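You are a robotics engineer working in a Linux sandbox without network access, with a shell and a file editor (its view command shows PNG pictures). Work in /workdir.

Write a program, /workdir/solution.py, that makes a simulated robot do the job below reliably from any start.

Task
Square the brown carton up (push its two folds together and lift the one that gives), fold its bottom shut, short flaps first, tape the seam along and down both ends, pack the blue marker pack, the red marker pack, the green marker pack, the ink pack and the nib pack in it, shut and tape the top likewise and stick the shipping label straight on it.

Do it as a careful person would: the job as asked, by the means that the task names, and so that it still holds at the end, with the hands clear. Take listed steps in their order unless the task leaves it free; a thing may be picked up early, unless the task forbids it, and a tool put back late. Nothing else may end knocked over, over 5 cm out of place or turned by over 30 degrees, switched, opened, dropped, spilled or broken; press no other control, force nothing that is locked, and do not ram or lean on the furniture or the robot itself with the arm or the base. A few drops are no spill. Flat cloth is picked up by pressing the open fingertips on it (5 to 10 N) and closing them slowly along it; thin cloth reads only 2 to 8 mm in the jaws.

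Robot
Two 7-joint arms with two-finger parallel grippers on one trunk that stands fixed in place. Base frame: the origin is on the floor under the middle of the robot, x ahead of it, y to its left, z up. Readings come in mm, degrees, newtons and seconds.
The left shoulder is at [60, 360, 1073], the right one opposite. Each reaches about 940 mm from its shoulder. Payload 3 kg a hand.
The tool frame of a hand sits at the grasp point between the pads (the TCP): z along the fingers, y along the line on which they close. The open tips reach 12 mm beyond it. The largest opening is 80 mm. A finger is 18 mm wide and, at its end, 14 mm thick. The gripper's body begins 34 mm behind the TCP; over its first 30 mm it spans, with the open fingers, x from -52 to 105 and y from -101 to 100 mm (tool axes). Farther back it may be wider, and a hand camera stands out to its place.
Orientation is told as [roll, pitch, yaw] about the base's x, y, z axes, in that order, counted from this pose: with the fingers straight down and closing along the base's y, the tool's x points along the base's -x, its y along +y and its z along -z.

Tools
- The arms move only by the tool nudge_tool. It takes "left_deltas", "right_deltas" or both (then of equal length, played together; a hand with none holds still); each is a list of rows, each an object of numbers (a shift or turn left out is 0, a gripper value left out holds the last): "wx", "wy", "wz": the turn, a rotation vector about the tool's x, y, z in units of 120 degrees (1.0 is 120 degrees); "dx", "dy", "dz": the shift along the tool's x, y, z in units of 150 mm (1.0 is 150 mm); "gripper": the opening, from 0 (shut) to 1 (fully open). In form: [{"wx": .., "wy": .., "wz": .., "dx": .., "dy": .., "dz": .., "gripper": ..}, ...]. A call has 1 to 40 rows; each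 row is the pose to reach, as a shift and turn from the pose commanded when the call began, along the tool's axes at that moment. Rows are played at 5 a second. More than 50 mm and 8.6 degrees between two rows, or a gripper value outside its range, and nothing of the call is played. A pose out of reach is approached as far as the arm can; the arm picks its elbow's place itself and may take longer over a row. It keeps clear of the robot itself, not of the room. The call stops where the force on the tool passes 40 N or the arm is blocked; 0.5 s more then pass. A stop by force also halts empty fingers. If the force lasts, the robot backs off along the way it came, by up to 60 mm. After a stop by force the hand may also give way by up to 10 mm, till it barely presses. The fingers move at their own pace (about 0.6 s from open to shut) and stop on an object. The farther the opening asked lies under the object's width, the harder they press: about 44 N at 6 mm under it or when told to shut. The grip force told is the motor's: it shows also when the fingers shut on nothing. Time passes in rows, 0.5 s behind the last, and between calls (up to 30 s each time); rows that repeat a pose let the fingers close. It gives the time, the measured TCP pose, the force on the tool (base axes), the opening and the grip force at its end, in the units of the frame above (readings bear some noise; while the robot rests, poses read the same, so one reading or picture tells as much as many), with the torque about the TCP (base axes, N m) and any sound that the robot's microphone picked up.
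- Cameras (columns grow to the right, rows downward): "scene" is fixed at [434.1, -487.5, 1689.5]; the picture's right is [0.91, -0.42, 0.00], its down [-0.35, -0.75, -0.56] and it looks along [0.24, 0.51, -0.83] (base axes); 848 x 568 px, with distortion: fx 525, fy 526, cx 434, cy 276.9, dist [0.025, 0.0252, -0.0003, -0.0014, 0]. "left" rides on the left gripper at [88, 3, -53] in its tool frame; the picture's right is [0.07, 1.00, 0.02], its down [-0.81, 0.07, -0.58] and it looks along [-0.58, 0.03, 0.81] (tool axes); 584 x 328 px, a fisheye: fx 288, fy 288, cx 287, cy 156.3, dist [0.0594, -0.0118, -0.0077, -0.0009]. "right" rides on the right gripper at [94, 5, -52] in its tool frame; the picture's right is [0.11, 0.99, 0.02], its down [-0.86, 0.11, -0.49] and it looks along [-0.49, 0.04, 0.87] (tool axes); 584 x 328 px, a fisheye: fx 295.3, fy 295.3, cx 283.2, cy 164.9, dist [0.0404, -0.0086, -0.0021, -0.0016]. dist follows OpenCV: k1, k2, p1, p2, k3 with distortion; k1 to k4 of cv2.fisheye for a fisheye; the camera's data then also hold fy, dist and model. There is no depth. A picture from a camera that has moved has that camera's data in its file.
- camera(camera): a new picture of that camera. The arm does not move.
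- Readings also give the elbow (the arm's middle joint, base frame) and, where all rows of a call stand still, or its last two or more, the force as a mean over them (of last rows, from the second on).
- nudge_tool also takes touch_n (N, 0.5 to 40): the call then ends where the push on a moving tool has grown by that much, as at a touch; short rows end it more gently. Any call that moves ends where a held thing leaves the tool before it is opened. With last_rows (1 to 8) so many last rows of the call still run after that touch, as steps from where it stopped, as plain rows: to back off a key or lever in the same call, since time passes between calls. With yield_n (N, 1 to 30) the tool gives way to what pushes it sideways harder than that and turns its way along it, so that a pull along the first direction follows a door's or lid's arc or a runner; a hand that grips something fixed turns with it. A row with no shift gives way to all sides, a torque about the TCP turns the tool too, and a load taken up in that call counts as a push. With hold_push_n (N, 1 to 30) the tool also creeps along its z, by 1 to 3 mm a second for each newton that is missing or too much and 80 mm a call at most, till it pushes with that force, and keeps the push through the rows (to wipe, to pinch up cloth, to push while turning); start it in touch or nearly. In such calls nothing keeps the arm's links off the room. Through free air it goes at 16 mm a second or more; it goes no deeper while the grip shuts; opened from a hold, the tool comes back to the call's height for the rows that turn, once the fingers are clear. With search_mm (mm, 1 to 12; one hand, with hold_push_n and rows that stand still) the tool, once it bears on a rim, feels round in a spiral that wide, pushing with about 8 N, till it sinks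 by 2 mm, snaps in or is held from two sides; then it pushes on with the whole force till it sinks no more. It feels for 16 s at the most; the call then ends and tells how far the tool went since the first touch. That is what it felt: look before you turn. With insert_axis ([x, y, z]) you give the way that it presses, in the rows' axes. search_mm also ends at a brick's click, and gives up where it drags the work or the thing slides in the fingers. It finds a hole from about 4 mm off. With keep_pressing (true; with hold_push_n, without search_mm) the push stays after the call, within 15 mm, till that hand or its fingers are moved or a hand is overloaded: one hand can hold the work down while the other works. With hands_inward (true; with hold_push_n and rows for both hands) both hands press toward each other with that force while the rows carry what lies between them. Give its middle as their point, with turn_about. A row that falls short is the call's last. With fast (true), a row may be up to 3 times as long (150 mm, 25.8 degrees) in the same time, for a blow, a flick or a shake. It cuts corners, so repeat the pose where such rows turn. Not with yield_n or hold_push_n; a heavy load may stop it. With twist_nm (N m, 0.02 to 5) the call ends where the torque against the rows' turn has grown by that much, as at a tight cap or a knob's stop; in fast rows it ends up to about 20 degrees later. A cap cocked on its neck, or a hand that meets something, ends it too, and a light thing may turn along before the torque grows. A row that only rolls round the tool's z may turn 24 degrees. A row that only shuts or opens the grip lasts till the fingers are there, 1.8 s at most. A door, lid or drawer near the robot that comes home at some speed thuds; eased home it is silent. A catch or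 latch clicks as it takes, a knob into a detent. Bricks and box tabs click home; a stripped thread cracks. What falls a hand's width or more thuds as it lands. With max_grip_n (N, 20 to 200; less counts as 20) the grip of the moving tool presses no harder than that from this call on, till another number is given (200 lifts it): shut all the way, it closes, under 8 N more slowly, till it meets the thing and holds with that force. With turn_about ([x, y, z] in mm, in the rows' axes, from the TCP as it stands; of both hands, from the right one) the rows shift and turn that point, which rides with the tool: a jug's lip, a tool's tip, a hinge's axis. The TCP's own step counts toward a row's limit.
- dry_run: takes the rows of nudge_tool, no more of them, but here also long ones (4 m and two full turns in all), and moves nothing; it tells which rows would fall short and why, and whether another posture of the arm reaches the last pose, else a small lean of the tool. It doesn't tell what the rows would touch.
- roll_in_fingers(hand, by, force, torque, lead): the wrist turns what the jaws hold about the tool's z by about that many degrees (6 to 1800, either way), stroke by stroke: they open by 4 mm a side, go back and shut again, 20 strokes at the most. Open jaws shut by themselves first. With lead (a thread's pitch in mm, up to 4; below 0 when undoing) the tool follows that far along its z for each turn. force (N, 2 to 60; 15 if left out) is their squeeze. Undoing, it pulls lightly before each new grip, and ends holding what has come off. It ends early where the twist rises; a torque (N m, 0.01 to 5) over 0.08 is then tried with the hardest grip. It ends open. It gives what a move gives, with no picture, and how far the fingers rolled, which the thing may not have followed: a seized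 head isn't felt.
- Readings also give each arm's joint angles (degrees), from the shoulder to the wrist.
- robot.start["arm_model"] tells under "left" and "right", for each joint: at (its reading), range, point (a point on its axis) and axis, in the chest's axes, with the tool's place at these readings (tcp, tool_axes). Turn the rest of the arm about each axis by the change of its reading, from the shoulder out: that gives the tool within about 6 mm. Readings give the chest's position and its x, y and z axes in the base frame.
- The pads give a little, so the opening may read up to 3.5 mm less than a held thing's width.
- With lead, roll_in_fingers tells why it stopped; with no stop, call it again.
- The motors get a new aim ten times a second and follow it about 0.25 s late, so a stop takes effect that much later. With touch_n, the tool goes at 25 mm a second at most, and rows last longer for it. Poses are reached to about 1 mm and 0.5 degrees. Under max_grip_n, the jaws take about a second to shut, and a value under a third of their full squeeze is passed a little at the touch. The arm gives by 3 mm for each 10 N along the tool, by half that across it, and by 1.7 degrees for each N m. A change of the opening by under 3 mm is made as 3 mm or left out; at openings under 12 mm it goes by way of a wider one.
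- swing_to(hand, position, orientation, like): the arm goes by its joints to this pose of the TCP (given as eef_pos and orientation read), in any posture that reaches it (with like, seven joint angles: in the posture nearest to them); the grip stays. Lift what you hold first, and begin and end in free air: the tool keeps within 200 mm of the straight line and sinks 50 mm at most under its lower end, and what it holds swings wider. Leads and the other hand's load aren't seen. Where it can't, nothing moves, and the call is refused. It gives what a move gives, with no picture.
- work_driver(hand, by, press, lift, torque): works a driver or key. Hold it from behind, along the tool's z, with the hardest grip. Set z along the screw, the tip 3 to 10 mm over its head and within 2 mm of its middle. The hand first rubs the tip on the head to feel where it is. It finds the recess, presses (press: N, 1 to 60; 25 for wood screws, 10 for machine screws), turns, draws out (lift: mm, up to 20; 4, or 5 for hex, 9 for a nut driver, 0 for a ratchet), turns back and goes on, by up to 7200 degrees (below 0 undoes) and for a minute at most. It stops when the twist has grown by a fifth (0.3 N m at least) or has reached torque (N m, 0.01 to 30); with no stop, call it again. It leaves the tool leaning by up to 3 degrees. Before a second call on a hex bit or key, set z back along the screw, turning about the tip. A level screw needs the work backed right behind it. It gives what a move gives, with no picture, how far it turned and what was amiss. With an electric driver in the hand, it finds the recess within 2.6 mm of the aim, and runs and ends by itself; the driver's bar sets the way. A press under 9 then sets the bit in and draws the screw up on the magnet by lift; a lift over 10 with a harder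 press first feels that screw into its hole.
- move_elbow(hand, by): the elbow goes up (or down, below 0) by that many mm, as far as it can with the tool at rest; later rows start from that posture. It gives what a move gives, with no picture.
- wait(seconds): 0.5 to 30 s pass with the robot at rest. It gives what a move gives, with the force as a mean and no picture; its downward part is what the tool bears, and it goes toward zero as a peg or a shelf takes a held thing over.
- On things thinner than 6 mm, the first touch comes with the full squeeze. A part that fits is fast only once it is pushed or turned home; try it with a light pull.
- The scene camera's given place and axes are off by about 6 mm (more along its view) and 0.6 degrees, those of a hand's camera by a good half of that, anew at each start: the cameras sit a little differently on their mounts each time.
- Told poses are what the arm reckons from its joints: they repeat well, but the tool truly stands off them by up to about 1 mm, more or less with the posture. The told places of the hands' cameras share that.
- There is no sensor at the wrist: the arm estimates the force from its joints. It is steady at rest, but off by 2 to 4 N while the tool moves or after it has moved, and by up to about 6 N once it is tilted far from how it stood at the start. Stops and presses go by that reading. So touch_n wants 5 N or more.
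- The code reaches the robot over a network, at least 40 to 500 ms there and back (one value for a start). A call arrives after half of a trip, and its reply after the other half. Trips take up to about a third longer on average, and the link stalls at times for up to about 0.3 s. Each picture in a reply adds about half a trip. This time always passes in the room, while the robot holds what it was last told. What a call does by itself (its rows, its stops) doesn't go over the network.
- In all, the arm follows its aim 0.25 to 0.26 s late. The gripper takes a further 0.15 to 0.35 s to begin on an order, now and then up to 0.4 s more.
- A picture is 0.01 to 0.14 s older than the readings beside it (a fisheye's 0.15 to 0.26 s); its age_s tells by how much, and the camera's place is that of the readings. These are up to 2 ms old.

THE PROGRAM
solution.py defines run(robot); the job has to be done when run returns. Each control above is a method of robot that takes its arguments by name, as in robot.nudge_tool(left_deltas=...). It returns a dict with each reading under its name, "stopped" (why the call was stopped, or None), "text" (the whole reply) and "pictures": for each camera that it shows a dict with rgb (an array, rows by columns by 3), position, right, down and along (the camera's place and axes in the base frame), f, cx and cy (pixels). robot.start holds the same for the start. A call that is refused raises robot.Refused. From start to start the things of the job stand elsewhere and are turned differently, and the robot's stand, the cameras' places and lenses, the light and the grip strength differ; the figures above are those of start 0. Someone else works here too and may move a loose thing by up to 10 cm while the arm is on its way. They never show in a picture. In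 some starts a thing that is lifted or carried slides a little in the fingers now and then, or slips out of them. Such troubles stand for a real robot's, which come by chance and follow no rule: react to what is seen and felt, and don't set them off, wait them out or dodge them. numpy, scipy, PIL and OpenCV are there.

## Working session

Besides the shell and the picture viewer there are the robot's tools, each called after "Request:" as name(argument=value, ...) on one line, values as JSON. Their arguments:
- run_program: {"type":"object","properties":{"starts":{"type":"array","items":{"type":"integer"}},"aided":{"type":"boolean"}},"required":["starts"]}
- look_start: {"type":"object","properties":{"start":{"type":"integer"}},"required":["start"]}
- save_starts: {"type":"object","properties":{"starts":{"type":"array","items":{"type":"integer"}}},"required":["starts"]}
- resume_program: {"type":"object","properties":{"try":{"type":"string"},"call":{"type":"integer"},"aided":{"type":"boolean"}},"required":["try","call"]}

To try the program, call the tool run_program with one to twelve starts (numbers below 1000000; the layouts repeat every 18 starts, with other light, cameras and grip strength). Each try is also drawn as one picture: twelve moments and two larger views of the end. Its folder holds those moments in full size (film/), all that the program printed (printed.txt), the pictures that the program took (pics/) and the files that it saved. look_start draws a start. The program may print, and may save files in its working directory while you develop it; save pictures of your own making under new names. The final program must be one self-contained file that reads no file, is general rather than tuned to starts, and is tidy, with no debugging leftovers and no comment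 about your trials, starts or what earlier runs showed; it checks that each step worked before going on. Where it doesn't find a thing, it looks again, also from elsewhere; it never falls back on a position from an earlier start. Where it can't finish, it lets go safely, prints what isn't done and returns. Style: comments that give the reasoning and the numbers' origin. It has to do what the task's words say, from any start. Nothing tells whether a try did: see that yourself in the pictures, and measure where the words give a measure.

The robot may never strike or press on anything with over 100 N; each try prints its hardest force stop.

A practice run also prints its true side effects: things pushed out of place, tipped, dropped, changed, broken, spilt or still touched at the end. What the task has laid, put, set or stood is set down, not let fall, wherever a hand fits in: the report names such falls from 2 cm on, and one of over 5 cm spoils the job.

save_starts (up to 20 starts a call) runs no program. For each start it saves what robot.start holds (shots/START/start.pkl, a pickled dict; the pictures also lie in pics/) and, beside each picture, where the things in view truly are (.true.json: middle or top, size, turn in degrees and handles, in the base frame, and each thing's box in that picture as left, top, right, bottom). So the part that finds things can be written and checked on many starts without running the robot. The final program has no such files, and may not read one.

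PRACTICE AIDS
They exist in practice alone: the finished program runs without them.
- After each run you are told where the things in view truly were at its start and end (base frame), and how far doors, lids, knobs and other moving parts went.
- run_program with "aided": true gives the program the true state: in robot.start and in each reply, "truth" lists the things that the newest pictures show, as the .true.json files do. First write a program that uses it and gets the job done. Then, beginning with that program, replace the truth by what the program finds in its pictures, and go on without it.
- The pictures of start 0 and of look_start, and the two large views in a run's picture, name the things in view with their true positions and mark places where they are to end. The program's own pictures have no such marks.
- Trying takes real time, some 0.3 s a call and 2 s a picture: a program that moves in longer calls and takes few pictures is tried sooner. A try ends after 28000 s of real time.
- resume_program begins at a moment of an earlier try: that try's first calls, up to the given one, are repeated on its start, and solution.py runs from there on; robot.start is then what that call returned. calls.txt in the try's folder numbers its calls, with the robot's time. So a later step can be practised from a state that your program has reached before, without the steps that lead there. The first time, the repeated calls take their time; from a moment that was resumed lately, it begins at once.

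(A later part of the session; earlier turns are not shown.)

Request:
run_program(starts=[263,266,267,268,269,270,271,272,273,274,275,276])

```text
start 263: the program ran to its end; ended at 1347 s after 685 calls; force stops 0; side effects: none; picture: runs/138_start263/film.png
truly, at the start (base frame, mm): brown carton middle [721.0, 151.0, 737.0], turned -91.0 degrees; marker pack middle [566.0, 394.0, 747.0], turned -75.0 degrees; brown carton inside top [676.0, 152.0, 814.0], turned -91.0 degrees; marker pack middle [656.0, 381.0, 747.0], turned -65.0 degrees; marker pack middle [742.0, 391.0, 747.0], turned -65.0 degrees; ink pack middle [817.0, 465.0, 756.0], turned -73.0 degrees; nib pack middle [842.0, 364.0, 756.0], turned -78.0 degrees; shipping label middle [829.0, -339.0, 811.0], turned -86.0 degrees; brown carton back bottom flap middle [629.0, 3.0, 746.0], turned to 0.0 degrees (shut 90.0, open 0.0); brown carton right bottom flap middle [632.0, -32.0, 740.0], turned to -0.0 degrees (shut 90.0, open 0.0); brown carton back wall middle [717.0, 1.0, 746.0], turned to 178.0 degrees (shut 90.0, open 0.0); brown carton front bottom flap middle [632.0, 153.0, 737.0], turned to 0.0 degrees (shut 90.0, open 0.0); brown carton left bottom flap middle [637.0, 188.0, 744.0], turned to 0.0 degrees (shut 90.0, open 0.0); red tape gun middle [719.0, -207.0, 765.0], turned 5.0 degrees; brown carton back top flap middle [806.0, -1.0, 746.0], turned to 0.0 degrees (shut 90.0, open 0.0); brown carton left wall middle [722.0, 186.0, 744.0], turned to 2.0 degrees (shut 90.0, open 0.0)
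truly, at the end (base frame, mm): brown carton middle [661.0, -51.0, 788.0], turned 165.0 degrees; shipping label middle [670.0, -10.0, 841.0], turned -106.0 degrees
truly, parts that move: brown carton back bottom flap turns from 90 (shut) to 0 (open) degrees: 0 at the start, -2.2 to 90 on the way, 90 at the end; brown carton right bottom flap turns from 90 (shut) to 0 (open) degrees: -0 at the start, -0 to 107.9 on the way, 89.7 at the end; brown carton back wall turns from 90 (shut) to 0 (open) degrees: 178 at the start, 45 to 178 on the way, 90.1 at the end; brown carton front bottom flap turns from 90 (shut) to 0 (open) degrees: 0 at the start, -0.6 to 90 on the way, 90 at the end; brown carton left bottom flap turns from 90 (shut) to 0 (open) degrees: 0 at the start, 0 to 106.2 on the way, 89.7 at the end; brown carton back top flap turns from 90 (shut) to 0 (open) degrees: 0 at the start, -104 to 90.3 on the way, 90.2 at the end; brown carton left wall turns from 90 (shut) to 0 (open) degrees: 2 at the start, 2 to 135 on the way, 89.9 at the end; brown carton left top flap turns from 90 (shut) to 0 (open) degrees: 0 at the start, -5.7 to 101.8 on the way, 89.9 at the end
packing the nib pack: the arm stopped (stopped in row 8 (left hand): the force on the tool changed by as much as was asked; the commanded pose now lies on the row's line, as far along as the tool got)

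start 266: the program ran to its end; ended at 1264 s after 678 calls; force stops 0; side effects: none; picture: runs/138_start266/film.png
truly, at the start (base frame, mm): brown carton middle [678.0, 77.0, 734.0], turned -78.0 degrees; marker pack middle [602.0, 330.0, 742.0], turned -88.0 degrees; brown carton inside top [634.0, 68.0, 810.0], turned -78.0 degrees; marker pack middle [686.0, 343.0, 742.0], turned -101.0 degrees; marker pack middle [770.0, 336.0, 742.0], turned -88.0 degrees; ink pack middle [886.0, 407.0, 751.0], turned -91.0 degrees; nib pack middle [883.0, 297.0, 751.0], turned -86.0 degrees; shipping label middle [789.0, -407.0, 807.0], turned -91.0 degrees; brown carton back bottom flap middle [622.0, -88.0, 743.0], turned to 0.0 degrees (shut 90.0, open 0.0); brown carton right bottom flap middle [633.0, -121.0, 736.0], turned to -0.0 degrees (shut 90.0, open 0.0); red tape gun middle [715.0, -269.0, 761.0], turned 10.0 degrees; brown carton left bottom flap middle [587.0, 94.0, 740.0], turned to 0.0 degrees (shut 90.0, open 0.0); brown carton back wall middle [709.0, -69.0, 743.0], turned to 178.0 degrees (shut 90.0, open 0.0); brown carton right wall middle [716.0, -104.0, 736.0], turned to 2.0 degrees (shut 90.0, open 0.0); brown carton left wall middle [670.0, 112.0, 740.0], turned to 2.0 degrees (shut 90.0, open 0.0); brown carton front bottom flap middle [591.0, 59.0, 734.0], turned to 0.0 degrees (shut 90.0, open 0.0)
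truly, at the end (base frame, mm): brown carton middle [650.0, -101.0, 784.0], turned 165.0 degrees; shipping label middle [662.0, -59.0, 837.0], turned -106.0 degrees
truly, parts that move: brown carton back bottom flap turns from 90 (shut) to 0 (open) degrees: 0 at the start, -2.2 to 90.3 on the way, 90 at the end; brown carton right bottom flap turns from 90 (shut) to 0 (open) degrees: -0 at the start, -0 to 106.2 on the way, 89.7 at the end; brown carton left bottom flap turns from 90 (shut) to 0 (open) degrees: 0 at the start, 0 to 108.4 on the way, 89.7 at the end; brown carton back wall turns from 90 (shut) to 0 (open) degrees: 178 at the start, 45 to 178 on the way, 90.1 at the end; brown carton right wall turns from 90 (shut) to 0 (open) degrees: 2 at the start, 2 to 135 on the way, 89.9 at the end; brown carton left wall turns from 90 (shut) to 0 (open) degrees: 2 at the start, 2 to 135 on the way, 89.9 at the end; brown carton front bottom flap turns from 90 (shut) to 0 (open) degrees: 0 at the start, -0.7 to 90.3 on the way, 90 at the end; brown carton left top flap turns from 90 (shut) to 0 (open) degrees: 0 at the start, -5.7 to 100.9 on the way, 89.9 at the end

start 267: the program ran to its end; ended at 1633 s after 715 calls; force stops 0; side effects: none; picture: runs/138_start267/film.png
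truly, at the start (base frame, mm): brown carton middle [671.0, -29.0, 736.0], turned -89.0 degrees; marker pack middle [611.0, 265.0, 746.0], turned -92.0 degrees; brown carton inside top [627.0, -29.0, 813.0], turned -89.0 degrees; marker pack middle [695.0, 205.0, 746.0], turned -83.0 degrees; marker pack middle [767.0, 248.0, 746.0], turned -87.0 degrees; ink pack middle [890.0, 299.0, 756.0], turned -84.0 degrees; nib pack middle [872.0, 117.0, 756.0], turned -65.0 degrees; shipping label middle [733.0, -499.0, 810.0], turned -97.0 degrees; brown carton back wall middle [673.0, -179.0, 745.0], turned to 178.0 degrees (shut 90.0, open 0.0); brown carton back bottom flap middle [584.0, -180.0, 745.0], turned to 0.0 degrees (shut 90.0, open 0.0); red tape gun middle [667.0, -356.0, 764.0], turned 0.0 degrees; brown carton back top flap middle [762.0, -177.0, 745.0], turned to 0.0 degrees (shut 90.0, open 0.0); brown carton front bottom flap middle [583.0, -30.0, 736.0], turned to 0.0 degrees (shut 90.0, open 0.0); brown carton left bottom flap middle [586.0, 5.0, 743.0], turned to 0.0 degrees (shut 90.0, open 0.0); brown carton left wall middle [671.0, 6.0, 743.0], turned to 2.0 degrees (shut 90.0, open 0.0); brown carton front top flap middle [760.0, -28.0, 736.0], turned to 0.0 degrees (shut 90.0, open 0.0)
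truly, at the end (base frame, mm): brown carton middle [631.0, -171.0, 787.0], turned 165.0 degrees; shipping label middle [643.0, -130.0, 840.0], turned -106.0 degrees; red tape gun middle [670.0, -358.0, 764.0], turned -1.0 degrees; brown carton front top flap middle [641.0, -134.0, 838.0], turned to 90.2 degrees (shut 90.0, open 0.0); brown carton right top flap middle [580.0, -77.0, 834.0], turned to 89.9 degrees (shut 90.0, open 0.0)
truly, parts that move: brown carton back wall turns from 90 (shut) to 0 (open) degrees: 178 at the start, 45 to 178 on the way, 90.1 at the end; brown carton back bottom flap turns from 90 (shut) to 0 (open) degrees: 0 at the start, -2.3 to 90.3 on the way, 90 at the end; brown carton back top flap turns from 90 (shut) to 0 (open) degrees: 0 at the start, -105 to 90.3 on the way, 90.2 at the end; brown carton front bottom flap turns from 90 (shut) to 0 (open) degrees: 0 at the start, -0.5 to 90.3 on the way, 90 at the end; brown carton left bottom flap turns from 90 (shut) to 0 (open) degrees: 0 at the start, 0 to 108.7 on the way, 89.7 at the end; brown carton left wall turns from 90 (shut) to 0 (open) degrees: 2 at the start, 2 to 135 on the way, 89.9 at the end; brown carton front top flap turns from 90 (shut) to 0 (open) degrees: 0 at the start, -101.9 to 90.3 on the way, 90.2 at the end; brown carton left top flap turns from 90 (shut) to 0 (open) degrees: 0 at the start, -5.8 to 101.9 on the way, 89.9 at the end
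packing the ink pack: the arm stopped (stopped in row 3 (left hand): the held thing left the tool; the commanded pose is now the measured one)
packing the nib pack: the arm stopped (stopped in row 3 (left hand): the held thing left the tool; the commanded pose is now the measured one)

start 268: the program ran to its end; ended at 1320 s after 674 calls; force stops 0; side effects: none; picture: runs/138_start268/film.png
truly, at the start (base frame, mm): brown carton middle [708.0, 71.0, 745.0], turned -94.0 degrees; marker pack middle [623.0, 334.0, 755.0], turned -76.0 degrees; brown carton inside top [663.0, 74.0, 822.0], turned -94.0 degrees; marker pack middle [702.0, 348.0, 755.0], turned -85.0 degrees; marker pack middle [805.0, 325.0, 755.0], turned -84.0 degrees; ink pack middle [870.0, 333.0, 764.0], turned -82.0 degrees; nib pack middle [890.0, 216.0, 764.0], turned -73.0 degrees; shipping label middle [793.0, -410.0, 819.0], turned -92.0 degrees; red tape gun middle [702.0, -265.0, 773.0], turned 3.0 degrees; brown carton back bottom flap middle [609.0, -73.0, 754.0], turned to 0.0 degrees (shut 90.0, open 0.0); brown carton back wall middle [698.0, -79.0, 754.0], turned to 178.0 degrees (shut 90.0, open 0.0); brown carton back top flap middle [787.0, -84.0, 754.0], turned to 0.0 degrees (shut 90.0, open 0.0); brown carton left bottom flap middle [625.0, 111.0, 752.0], turned to 0.0 degrees (shut 90.0, open 0.0); brown carton front bottom flap middle [619.0, 77.0, 745.0], turned to 0.0 degrees (shut 90.0, open 0.0); brown carton left wall middle [710.0, 106.0, 752.0], turned to 2.0 degrees (shut 90.0, open 0.0); label feeder middle [819.0, -411.0, 781.0], turned -92.0 degrees
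truly, at the end (base frame, mm): brown carton middle [650.0, -102.0, 796.0], turned 164.0 degrees; shipping label middle [660.0, -61.0, 849.0], turned -106.0 degrees; red tape gun middle [706.0, -265.0, 773.0], turned 3.0 degrees
truly, parts that move: brown carton back bottom flap turns from 90 (shut) to 0 (open) degrees: 0 at the start, -2.3 to 90.3 on the way, 90 at the end; brown carton back wall turns from 90 (shut) to 0 (open) degrees: 178 at the start, 45 to 178 on the way, 90.1 at the end; brown carton back top flap turns from 90 (shut) to 0 (open) degrees: 0 at the start, -104.1 to 90.3 on the way, 90.2 at the end; brown carton left bottom flap turns from 90 (shut) to 0 (open) degrees: 0 at the start, 0 to 107.4 on the way, 89.7 at the end; brown carton front bottom flap turns from 90 (shut) to 0 (open) degrees: 0 at the start, -0.3 to 90.2 on the way, 90 at the end; brown carton left wall turns from 90 (shut) to 0 (open) degrees: 2 at the start, 2 to 135 on the way, 89.9 at the end; brown carton left top flap turns from 90 (shut) to 0 (open) degrees: 0 at the start, -5.7 to 103.6 on the way, 89.9 at the end; brown carton right bottom flap turns from 90 (shut) to 0 (open) degrees: -0 at the start, -0 to 108 on the way, 89.7 at the end

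start 269: the program ran to its end; ended at 1324 s after 683 calls; force stops 0; side effects: none; picture: runs/138_start269/film.png
truly, at the start (base frame, mm): brown carton middle [703.0, -10.0, 743.0], turned -85.0 degrees; marker pack middle [619.0, 241.0, 753.0], turned -99.0 degrees; brown carton inside top [658.0, -14.0, 820.0], turned -85.0 degrees; marker pack middle [705.0, 218.0, 753.0], turned -98.0 degrees; marker pack middle [791.0, 224.0, 753.0], turned -91.0 degrees; ink pack middle [903.0, 302.0, 763.0], turned -102.0 degrees; nib pack middle [886.0, 149.0, 763.0], turned -87.0 degrees; shipping label middle [732.0, -498.0, 816.0], turned -97.0 degrees; brown carton back bottom flap middle [628.0, -167.0, 752.0], turned to 0.0 degrees (shut 90.0, open 0.0); brown carton right bottom flap middle [635.0, -202.0, 745.0], turned to -0.0 degrees (shut 90.0, open 0.0); brown carton front bottom flap middle [614.0, -18.0, 743.0], turned to 0.0 degrees (shut 90.0, open 0.0); brown carton back wall middle [716.0, -159.0, 752.0], turned to 178.0 degrees (shut 90.0, open 0.0); brown carton left bottom flap middle [615.0, 18.0, 749.0], turned to 0.0 degrees (shut 90.0, open 0.0); red tape gun middle [668.0, -348.0, 770.0], turned 6.0 degrees; brown carton left wall middle [699.0, 25.0, 749.0], turned to 2.0 degrees (shut 90.0, open 0.0); brown carton left top flap middle [784.0, 33.0, 749.0], turned to 0.0 degrees (shut 90.0, open 0.0)
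truly, at the end (base frame, mm): brown carton middle [631.0, -162.0, 793.0], turned 165.0 degrees; shipping label middle [641.0, -120.0, 846.0], turned -106.0 degrees; red tape gun middle [668.0, -349.0, 770.0], turned 5.0 degrees; brown carton front top flap middle [641.0, -125.0, 844.0], turned to 90.2 degrees (shut 90.0, open 0.0); brown carton right top flap middle [580.0, -69.0, 840.0], turned to 89.9 degrees (shut 90.0, open 0.0); label feeder middle [758.0, -501.0, 779.0], turned -97.0 degrees
truly, parts that move: brown carton back bottom flap turns from 90 (shut) to 0 (open) degrees: 0 at the start, -2.3 to 90.1 on the way, 90 at the end; brown carton right bottom flap turns from 90 (shut) to 0 (open) degrees: -0 at the start, -0 to 108.7 on the way, 89.7 at the end; brown carton front bottom flap turns from 90 (shut) to 0 (open) degrees: 0 at the start, -1.3 to 90 on the way, 90 at the end; brown carton back wall turns from 90 (shut) to 0 (open) degrees: 178 at the start, 45 to 178 on the way, 90.2 at the end; brown carton left bottom flap turns from 90 (shut) to 0 (open) degrees: 0 at the start, 0 to 107.6 on the way, 89.7 at the end; brown carton left wall turns from 90 (shut) to 0 (open) degrees: 2 at the start, 2 to 135 on the way, 89.8 at the end; brown carton left top flap turns from 90 (shut) to 0 (open) degrees: 0 at the start, -5.7 to 103 on the way, 89.9 at the end; brown carton right top flap turns from 90 (shut) to 0 (open) degrees: -0 at the start, -0 to 102.5 on the way, 89.9 at the end
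packing the red marker pack: the fingers missed the red marker pack

start 270: the program ran to its end; ended at 1399 s after 668 calls; force stops 0; side effects: none; picture: runs/138_start270/film.png
truly, at the start (base frame, mm): brown carton middle [667.0, 127.0, 743.0], turned -62.0 degrees; marker pack middle [638.0, 406.0, 752.0], turned -70.0 degrees; brown carton inside top [628.0, 106.0, 820.0], turned -62.0 degrees; marker pack middle [549.0, 363.0, 752.0], turned -93.0 degrees; marker pack middle [722.0, 403.0, 752.0], turned -70.0 degrees; ink pack middle [799.0, 436.0, 761.0], turned -86.0 degrees; nib pack middle [852.0, 363.0, 761.0], turned -100.0 degrees; shipping label middle [788.0, -369.0, 817.0], turned -114.0 degrees; brown carton back bottom flap middle [660.0, -47.0, 752.0], turned to 0.0 degrees (shut 90.0, open 0.0); brown carton front bottom flap middle [589.0, 85.0, 743.0], turned to 0.0 degrees (shut 90.0, open 0.0); brown carton left bottom flap middle [576.0, 118.0, 750.0], turned to 0.0 degrees (shut 90.0, open 0.0); brown carton back wall middle [738.0, -5.0, 752.0], turned to 178.0 degrees (shut 90.0, open 0.0); brown carton left wall middle [651.0, 158.0, 750.0], turned to 2.0 degrees (shut 90.0, open 0.0); red tape gun middle [733.0, -207.0, 770.0], turned -11.0 degrees; brown carton back top flap middle [816.0, 37.0, 752.0], turned to 0.0 degrees (shut 90.0, open 0.0); brown carton front top flap middle [746.0, 169.0, 743.0], turned to 0.0 degrees (shut 90.0, open 0.0)
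truly, at the end (base frame, mm): brown carton middle [647.0, -52.0, 794.0], turned 165.0 degrees; shipping label middle [658.0, -11.0, 846.0], turned -105.0 degrees
truly, parts that move: brown carton back bottom flap turns from 90 (shut) to 0 (open) degrees: 0 at the start, -2.2 to 90.3 on the way, 90 at the end; brown carton front bottom flap turns from 90 (shut) to 0 (open) degrees: 0 at the start, -0.9 to 90.3 on the way, 90 at the end; brown carton left bottom flap turns from 90 (shut) to 0 (open) degrees: 0 at the start, 0 to 108.2 on the way, 89.7 at the end; brown carton back wall turns from 90 (shut) to 0 (open) degrees: 178 at the start, 45 to 178 on the way, 90.1 at the end; brown carton left wall turns from 90 (shut) to 0 (open) degrees: 2 at the start, 2 to 135 on the way, 89.9 at the end; brown carton back top flap turns from 90 (shut) to 0 (open) degrees: 0 at the start, -103.8 to 90.3 on the way, 90.2 at the end; brown carton front top flap turns from 90 (shut) to 0 (open) degrees: 0 at the start, -102.3 to 90.3 on the way, 90.2 at the end; brown carton left top flap turns from 90 (shut) to 0 (open) degrees: 0 at the start, -5.8 to 103 on the way, 89.9 at the end

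start 271: the program ran to its end; ended at 1447 s after 694 calls; force stops 0; side effects: none; picture: runs/138_start271/film.png
truly, at the start (base frame, mm): marker pack middle [773.0, 241.0, 749.0], turned -73.0 degrees; brown carton inside top [643.0, 36.0, 816.0], turned -105.0 degrees; marker pack middle [596.0, 239.0, 749.0], turned -88.0 degrees; marker pack middle [694.0, 231.0, 749.0], turned -78.0 degrees; ink pack middle [849.0, 294.0, 757.0], turned -80.0 degrees; nib pack middle [858.0, 188.0, 757.0], turned -76.0 degrees; shipping label middle [806.0, -481.0, 813.0], turned -89.0 degrees; brown carton back wall middle [646.0, -121.0, 749.0], turned to 178.0 degrees (shut 90.0, open 0.0); brown carton back top flap middle [732.0, -144.0, 749.0], turned to 0.0 degrees (shut 90.0, open 0.0); brown carton right top flap middle [719.0, -177.0, 742.0], turned to -0.0 degrees (shut 90.0, open 0.0); brown carton right wall middle [637.0, -155.0, 742.0], turned to 2.0 degrees (shut 90.0, open 0.0); brown carton back bottom flap middle [560.0, -97.0, 749.0], turned to 0.0 degrees (shut 90.0, open 0.0); brown carton right bottom flap middle [555.0, -132.0, 742.0], turned to -0.0 degrees (shut 90.0, open 0.0); red tape gun middle [746.0, -336.0, 767.0], turned 27.0 degrees; brown carton front top flap middle [771.0, 0.0, 740.0], turned to 0.0 degrees (shut 90.0, open 0.0); brown carton left bottom flap middle [613.0, 80.0, 746.0], turned to 0.0 degrees (shut 90.0, open 0.0)
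truly, at the end (base frame, mm): brown carton middle [652.0, -141.0, 790.0], turned 165.0 degrees; shipping label middle [660.0, -100.0, 843.0], turned -105.0 degrees; brown carton front top flap middle [662.0, -104.0, 841.0], turned to 90.2 degrees (shut 90.0, open 0.0)
truly, parts that move: brown carton back wall turns from 90 (shut) to 0 (open) degrees: 178 at the start, 45 to 178 on the way, 90.1 at the end; brown carton back top flap turns from 90 (shut) to 0 (open) degrees: 0 at the start, -104.4 to 90.3 on the way, 90.2 at the end; brown carton right top flap turns from 90 (shut) to 0 (open) degrees: -0 at the start, -0 to 102.5 on the way, 89.9 at the end; brown carton right wall turns from 90 (shut) to 0 (open) degrees: 2 at the start, 2 to 135 on the way, 89.9 at the end; brown carton back bottom flap turns from 90 (shut) to 0 (open) degrees: 0 at the start, -2.3 to 90 on the way, 89.9 at the end; brown carton right bottom flap turns from 90 (shut) to 0 (open) degrees: -0 at the start, -0 to 108.3 on the way, 89.7 at the end; brown carton front top flap turns from 90 (shut) to 0 (open) degrees: 0 at the start, -101.7 to 90.3 on the way, 90.2 at the end; brown carton left bottom flap turns from 90 (shut) to 0 (open) degrees: 0 at the start, 0 to 107.3 on the way, 89.7 at the end

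start 272: the program ran to its end; ended at 1233 s after 650 calls; force stops 0; side effects: none; picture: runs/138_start272/film.png
truly, at the start (base frame, mm): brown carton middle [675.0, 170.0, 733.0], turned -99.0 degrees; marker pack middle [580.0, 375.0, 742.0], turned -95.0 degrees; brown carton inside top [631.0, 177.0, 810.0], turned -99.0 degrees; marker pack middle [666.0, 399.0, 742.0], turned -91.0 degrees; marker pack middle [743.0, 391.0, 742.0], turned -98.0 degrees; ink pack middle [826.0, 455.0, 751.0], turned -98.0 degrees; nib pack middle [887.0, 314.0, 751.0], turned -62.0 degrees; shipping label middle [828.0, -338.0, 807.0], turned -87.0 degrees; brown carton back bottom flap middle [564.0, 36.0, 742.0], turned to 0.0 degrees (shut 90.0, open 0.0); brown carton back wall middle [652.0, 22.0, 742.0], turned to 178.0 degrees (shut 90.0, open 0.0); brown carton front bottom flap middle [587.0, 184.0, 733.0], turned to 0.0 degrees (shut 90.0, open 0.0); brown carton back top flap middle [740.0, 8.0, 742.0], turned to 0.0 degrees (shut 90.0, open 0.0); brown carton left bottom flap middle [597.0, 218.0, 740.0], turned to 0.0 degrees (shut 90.0, open 0.0); red tape gun middle [743.0, -208.0, 760.0], turned 15.0 degrees; brown carton left wall middle [681.0, 205.0, 740.0], turned to 2.0 degrees (shut 90.0, open 0.0); brown carton front top flap middle [763.0, 157.0, 733.0], turned to 0.0 degrees (shut 90.0, open 0.0)
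truly, at the end (base frame, mm): brown carton middle [659.0, -51.0, 784.0], turned 165.0 degrees; shipping label middle [668.0, -12.0, 836.0], turned -105.0 degrees
truly, parts that move: brown carton back bottom flap turns from 90 (shut) to 0 (open) degrees: 0 at the start, -2.3 to 90 on the way, 89.9 at the end; brown carton back wall turns from 90 (shut) to 0 (open) degrees: 178 at the start, 45 to 178 on the way, 90.1 at the end; brown carton front bottom flap turns from 90 (shut) to 0 (open) degrees: 0 at the start, -2.2 to 89.9 on the way, 89.9 at the end; brown carton back top flap turns from 90 (shut) to 0 (open) degrees: 0 at the start, -103.6 to 90.3 on the way, 90.2 at the end; brown carton left bottom flap turns from 90 (shut) to 0 (open) degrees: 0 at the start, 0 to 107.6 on the way, 89.7 at the end; brown carton left wall turns from 90 (shut) to 0 (open) degrees: 2 at the start, 2 to 135 on the way, 89.9 at the end; brown carton front top flap turns from 90 (shut) to 0 (open) degrees: 0 at the start, -102.1 to 90.3 on the way, 90.2 at the end; brown carton left top flap turns from 90 (shut) to 0 (open) degrees: 0 at the start, -5.8 to 103.7 on the way, 89.9 at the end
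packing the red marker pack: the arm stopped (stopped in row 6 (left hand): the held thing left the tool; the commanded pose is now the measured one)

start 273: the program ran to its end; ended at 1284 s after 684 calls; force stops 0; side effects: none; picture: runs/138_start273/film.png
truly, at the start (base frame, mm): brown carton middle [716.0, 184.0, 734.0], turned -79.0 degrees; marker pack middle [692.0, 416.0, 743.0], turned 86.0 degrees; brown carton inside top [672.0, 175.0, 811.0], turned -79.0 degrees; marker pack middle [795.0, 394.0, 743.0], turned 87.0 degrees; marker pack middle [594.0, 438.0, 743.0], turned -84.0 degrees; ink pack middle [865.0, 401.0, 751.0], turned 88.0 degrees; nib pack middle [723.0, 552.0, 751.0], turned 121.0 degrees; shipping label middle [790.0, -374.0, 807.0], turned -77.0 degrees; brown carton back bottom flap middle [659.0, 19.0, 743.0], turned to 0.0 degrees (shut 90.0, open 0.0); brown carton back wall middle [746.0, 37.0, 743.0], turned to 178.0 degrees (shut 90.0, open 0.0); red tape gun middle [787.0, -216.0, 761.0], turned 36.0 degrees; brown carton back top flap middle [833.0, 55.0, 743.0], turned to 0.0 degrees (shut 90.0, open 0.0); brown carton front bottom flap middle [629.0, 166.0, 734.0], turned to 0.0 degrees (shut 90.0, open 0.0); brown carton left bottom flap middle [626.0, 201.0, 740.0], turned to 0.0 degrees (shut 90.0, open 0.0); brown carton left wall middle [709.0, 218.0, 740.0], turned to 2.0 degrees (shut 90.0, open 0.0); brown carton front top flap middle [803.0, 201.0, 734.0], turned to 0.0 degrees (shut 90.0, open 0.0)
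truly, at the end (base frame, mm): brown carton middle [663.0, -22.0, 784.0], turned 165.0 degrees; shipping label middle [672.0, 20.0, 837.0], turned -106.0 degrees; brown carton right top flap middle [612.0, 72.0, 831.0], turned to 89.9 degrees (shut 90.0, open 0.0)
truly, parts that move: brown carton back bottom flap turns from 90 (shut) to 0 (open) degrees: 0 at the start, -2.3 to 90.3 on the way, 90 at the end; brown carton back wall turns from 90 (shut) to 0 (open) degrees: 178 at the start, 45 to 178 on the way, 90.1 at the end; brown carton back top flap turns from 90 (shut) to 0 (open) degrees: 0 at the start, -104.4 to 90.3 on the way, 90.2 at the end; brown carton front bottom flap turns from 90 (shut) to 0 (open) degrees: 0 at the start, -0.7 to 90.3 on the way, 90 at the end; brown carton left bottom flap turns from 90 (shut) to 0 (open) degrees: 0 at the start, 0 to 108.3 on the way, 89.7 at the end; brown carton left wall turns from 90 (shut) to 0 (open) degrees: 2 at the start, 2 to 135 on the way, 89.9 at the end; brown carton front top flap turns from 90 (shut) to 0 (open) degrees: 0 at the start, -101.2 to 90.2 on the way, 90.1 at the end; brown carton left top flap turns from 90 (shut) to 0 (open) degrees: 0 at the start, -5.8 to 102.3 on the way, 89.9 at the end

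start 274: the program ran to its end; ended at 1254 s after 683 calls; force stops 0; side effects: none; picture: runs/138_start274/film.png
truly, at the start (base frame, mm): brown carton middle [697.0, 52.0, 742.0], turned -89.0 degrees; marker pack middle [607.0, 320.0, 751.0], turned -87.0 degrees; brown carton inside top [652.0, 51.0, 818.0], turned -89.0 degrees; marker pack middle [704.0, 295.0, 751.0], turned -83.0 degrees; marker pack middle [810.0, 298.0, 751.0], turned -82.0 degrees; ink pack middle [891.0, 335.0, 760.0], turned -71.0 degrees; nib pack middle [883.0, 190.0, 760.0], turned -96.0 degrees; shipping label middle [764.0, -461.0, 815.0], turned -95.0 degrees; brown carton back wall middle [700.0, -98.0, 751.0], turned to 178.0 degrees (shut 90.0, open 0.0); brown carton back bottom flap middle [611.0, -100.0, 751.0], turned to 0.0 degrees (shut 90.0, open 0.0); brown carton back top flap middle [789.0, -96.0, 751.0], turned to 0.0 degrees (shut 90.0, open 0.0); red tape gun middle [710.0, -316.0, 769.0], turned 1.0 degrees; brown carton front bottom flap middle [608.0, 50.0, 742.0], turned to 0.0 degrees (shut 90.0, open 0.0); brown carton left bottom flap middle [611.0, 86.0, 748.0], turned to 0.0 degrees (shut 90.0, open 0.0); brown carton left wall middle [696.0, 87.0, 748.0], turned to 2.0 degrees (shut 90.0, open 0.0); brown carton front top flap middle [786.0, 54.0, 742.0], turned to 0.0 degrees (shut 90.0, open 0.0)
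truly, at the end (base frame, mm): brown carton middle [649.0, -132.0, 792.0], turned 165.0 degrees; shipping label middle [660.0, -90.0, 845.0], turned -106.0 degrees; red tape gun middle [716.0, -317.0, 769.0], turned 1.0 degrees; brown carton front top flap middle [660.0, -95.0, 843.0], turned to 90.2 degrees (shut 90.0, open 0.0)
truly, parts that move: brown carton back wall turns from 90 (shut) to 0 (open) degrees: 178 at the start, 45 to 178 on the way, 90.1 at the end; brown carton back bottom flap turns from 90 (shut) to 0 (open) degrees: 0 at the start, -2.3 to 90.3 on the way, 90 at the end; brown carton back top flap turns from 90 (shut) to 0 (open) degrees: 0 at the start, -104.2 to 90.3 on the way, 90.2 at the end; brown carton front bottom flap turns from 90 (shut) to 0 (open) degrees: 0 at the start, -1.6 to 90.3 on the way, 90 at the end; brown carton left bottom flap turns from 90 (shut) to 0 (open) degrees: 0 at the start, 0 to 107 on the way, 89.7 at the end; brown carton left wall turns from 90 (shut) to 0 (open) degrees: 2 at the start, 2 to 135 on the way, 89.9 at the end; brown carton front top flap turns from 90 (shut) to 0 (open) degrees: 0 at the start, -101.9 to 90.3 on the way, 90.2 at the end; brown carton left top flap turns from 90 (shut) to 0 (open) degrees: 0 at the start, -5.7 to 102.3 on the way, 89.9 at the end

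start 275: the program ran to its end; ended at 1528 s after 714 calls; force stops 0; side effects: none; picture: runs/138_start275/film.png
truly, at the start (base frame, mm): marker pack middle [828.0, 333.0, 757.0], turned -93.0 degrees; brown carton inside top [645.0, 113.0, 825.0], turned -98.0 degrees; marker pack middle [618.0, 335.0, 757.0], turned -88.0 degrees; marker pack middle [745.0, 371.0, 757.0], turned -100.0 degrees; ink pack middle [923.0, 249.0, 766.0], turned -83.0 degrees; nib pack middle [921.0, 399.0, 766.0], turned -67.0 degrees; shipping label middle [695.0, -436.0, 822.0], turned -65.0 degrees; brown carton left bottom flap middle [611.0, 154.0, 755.0], turned to 0.0 degrees (shut 90.0, open 0.0); brown carton front bottom flap middle [602.0, 120.0, 749.0], turned to 0.0 degrees (shut 90.0, open 0.0); brown carton left wall middle [695.0, 142.0, 755.0], turned to 2.0 degrees (shut 90.0, open 0.0); brown carton back bottom flap middle [581.0, -29.0, 758.0], turned to 0.0 degrees (shut 90.0, open 0.0); brown carton right bottom flap middle [579.0, -64.0, 751.0], turned to -0.0 degrees (shut 90.0, open 0.0); brown carton left top flap middle [779.0, 130.0, 755.0], turned to 0.0 degrees (shut 90.0, open 0.0); brown carton back wall middle [668.0, -41.0, 758.0], turned to 178.0 degrees (shut 90.0, open 0.0); brown carton right wall middle [663.0, -76.0, 751.0], turned to 2.0 degrees (shut 90.0, open 0.0); brown carton front top flap middle [778.0, 94.0, 749.0], turned to 0.0 degrees (shut 90.0, open 0.0)
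truly, at the end (base frame, mm): brown carton middle [662.0, -51.0, 799.0], turned 165.0 degrees; shipping label middle [671.0, -11.0, 852.0], turned -105.0 degrees; label feeder middle [718.0, -425.0, 784.0], turned -65.0 degrees
truly, parts that move: brown carton left bottom flap turns from 90 (shut) to 0 (open) degrees: 0 at the start, 0 to 109.4 on the way, 89.7 at the end; brown carton front bottom flap turns from 90 (shut) to 0 (open) degrees: 0 at the start, -1.1 to 90.3 on the way, 90 at the end; brown carton left wall turns from 90 (shut) to 0 (open) degrees: 2 at the start, 2 to 135 on the way, 89.9 at the end; brown carton back bottom flap turns from 90 (shut) to 0 (open) degrees: 0 at the start, -2.3 to 90.3 on the way, 90 at the end; brown carton right bottom flap turns from 90 (shut) to 0 (open) degrees: -0 at the start, -0 to 107.4 on the way, 89.7 at the end; brown carton left top flap turns from 90 (shut) to 0 (open) degrees: 0 at the start, -5.7 to 102.9 on the way, 89.9 at the end; brown carton back wall turns from 90 (shut) to 0 (open) degrees: 178 at the start, 45 to 178 on the way, 90.1 at the end; brown carton right wall turns from 90 (shut) to 0 (open) degrees: 2 at the start, 2 to 135 on the way, 89.9 at the end
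packing the ink pack: the arm stopped (stopped in row 8 (left hand): the force on the tool changed by as much as was asked; the commanded pose now lies on the row's line, as far along as the tool got)

start 276: the program ran to its end; ended at 1343 s after 691 calls; force stops 0; side effects: none; picture: runs/138_start276/film.png
truly, at the start (base frame, mm): brown carton middle [697.0, 68.0, 746.0], turned -93.0 degrees; marker pack middle [612.0, 305.0, 755.0], turned -94.0 degrees; brown carton inside top [652.0, 70.0, 822.0], turned -93.0 degrees; marker pack middle [799.0, 296.0, 755.0], turned -76.0 degrees; marker pack middle [705.0, 258.0, 755.0], turned -105.0 degrees; ink pack middle [911.0, 237.0, 764.0], turned -113.0 degrees; nib pack middle [862.0, 393.0, 764.0], turned -84.0 degrees; shipping label middle [869.0, -442.0, 819.0], turned -85.0 degrees; brown carton back bottom flap middle [601.0, -78.0, 755.0], turned to 0.0 degrees (shut 90.0, open 0.0); red tape gun middle [691.0, -283.0, 773.0], turned -8.0 degrees; brown carton back wall middle [690.0, -82.0, 755.0], turned to 178.0 degrees (shut 90.0, open 0.0); brown carton back top flap middle [779.0, -86.0, 755.0], turned to 0.0 degrees (shut 90.0, open 0.0); brown carton left bottom flap middle [613.0, 107.0, 752.0], turned to 0.0 degrees (shut 90.0, open 0.0); brown carton front bottom flap middle [608.0, 72.0, 746.0], turned to 0.0 degrees (shut 90.0, open 0.0); brown carton left wall middle [698.0, 103.0, 752.0], turned to 2.0 degrees (shut 90.0, open 0.0); brown carton front top flap middle [785.0, 64.0, 746.0], turned to 0.0 degrees (shut 90.0, open 0.0)
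truly, at the end (base frame, mm): brown carton middle [651.0, -120.0, 796.0], turned 165.0 degrees; shipping label middle [661.0, -79.0, 849.0], turned -106.0 degrees; red tape gun middle [697.0, -286.0, 773.0], turned -9.0 degrees; brown carton front top flap middle [661.0, -83.0, 847.0], turned to 90.2 degrees (shut 90.0, open 0.0)
truly, parts that move: brown carton back bottom flap turns from 90 (shut) to 0 (open) degrees: 0 at the start, -2.3 to 90.3 on the way, 90.1 at the end; brown carton back wall turns from 90 (shut) to 0 (open) degrees: 178 at the start, 45 to 178 on the way, 90.1 at the end; brown carton back top flap turns from 90 (shut) to 0 (open) degrees: 0 at the start, -104.7 to 90.3 on the way, 90.2 at the end; brown carton left bottom flap turns from 90 (shut) to 0 (open) degrees: 0 at the start, 0 to 108.5 on the way, 89.7 at the end; brown carton front bottom flap turns from 90 (shut) to 0 (open) degrees: 0 at the start, -1.9 to 90.3 on the way, 90 at the end; brown carton left wall turns from 90 (shut) to 0 (open) degrees: 2 at the start, 2 to 135 on the way, 89.9 at the end; brown carton front top flap turns from 90 (shut) to 0 (open) degrees: 0 at the start, -101.7 to 90.3 on the way, 90.2 at the end; brown carton left top flap turns from 90 (shut) to 0 (open) degrees: 0 at the start, -5.8 to 102.1 on the way, 89.9 at the end
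```

```bash
cd /workdir/dev; cat chk.py | head -60
```

```text
"""chk.py RUN [starts]: per start bottom tape x2, contents, top tape x2, label"""
import sys, glob, json, numpy as np, cv2
import sol as S
from sol import *
run = sys.argv[1]; dirs = sorted(glob.glob(f'/workdir/runs/{run}_*'))
if sys.argv[2:]: dirs = [d for d in dirs if d.split('start')[-1] in sys.argv[2:]]
rows = []
for d in dirs:
    P = {f[:-5]: camera_pose(json.load(open(f))) for f in sorted(glob.glob(d + '/pics/*_left.json'), key=lambda f: int(f.split('/')[-1].split('_')[0]))}
    names = list(P); mount = inv(DOWN) @ P[names[0]]
    def like(att, tol): return [n for n in names if norm(turn_of(inv(att @ mount) @ P[n])) < tol]
    tape = like(rz(-15) @ ry(-12) @ DOWN, 7); inside = like(rz(-75) @ ry(22) @ DOWN, 3)
    nxt = lambda n: n.rsplit('/', 1)[0] + '/%03d_right' % (int(n.split('/')[-1].split('_')[0]) + 1)
    tape = [n for n in tape if glob.glob(nxt(n) + '.json')]
    zs = [P[n][2, 3] for n in tape]; bottom = [n for n, z in zip(tape, zs) if z > max(zs) - 30][-1]
    def im(n, w):
        a = cv2.imread(n + '.png'); h = min(int(w * 0.78), 328); a = a[164 - h // 2:164 + h // 2, 292 - w // 2:292 + w // 2]
        return cv2.resize(np.clip(a * 1.35, 0, 255).astype(np.uint8), (256, 200), interpolation=cv2.INTER_AREA if w > 256 else cv2.INTER_CUBIC)
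    row = np.hstack([im(bottom, 420), im(nxt(bottom), 420), im(inside[-1], 220), im(tape[-1], 420), im(nxt(tape[-1]), 420), im(names[-1], 220)])
    cv2.putText(row, d.split('start')[-1] + f' ({len(tape)})', (2, 16), 0, 0.55, (0, 255, 255), 2); rows.append(row)
for k in range(0, len(rows), 5): cv2.imwrite(f'/workdir/tmp/c{k // 5}.png', np.vstack(rows[k:k + 5]))
```

Request:
save_starts(starts=[266,267,268,269,270,271,272,273,274,275,276])

```text
shots/266: start.pkl, pics/000_scene.true.json, pics/000_right.true.json, pics/000_left.true.json
shots/267: start.pkl, pics/000_scene.true.json, pics/000_right.true.json, pics/000_left.true.json
shots/268: start.pkl, pics/000_scene.true.json, pics/000_right.true.json, pics/000_left.true.json
shots/269: start.pkl, pics/000_scene.true.json, pics/000_right.true.json, pics/000_left.true.json
shots/270: start.pkl, pics/000_scene.true.json, pics/000_right.true.json, pics/000_left.true.json
shots/271: start.pkl, pics/000_scene.true.json, pics/000_right.true.json, pics/000_left.true.json
shots/272: start.pkl, pics/000_scene.true.json, pics/000_right.true.json, pics/000_left.true.json
shots/273: start.pkl, pics/000_scene.true.json, pics/000_right.true.json, pics/000_left.true.json
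shots/274: start.pkl, pics/000_scene.true.json, pics/000_right.true.json, pics/000_left.true.json
shots/275: start.pkl, pics/000_scene.true.json, pics/000_right.true.json, pics/000_left.true.json
shots/276: start.pkl, pics/000_scene.true.json, pics/000_right.true.json, pics/000_left.true.json
```

```bash
cd /workdir/dev; python3 chk.py 138; ls ../tmp/c?.png; cmp ../solution.py final_run138.py && echo same
```

```text
../tmp/c0.png
../tmp/c1.png
../tmp/c2.png
same
```

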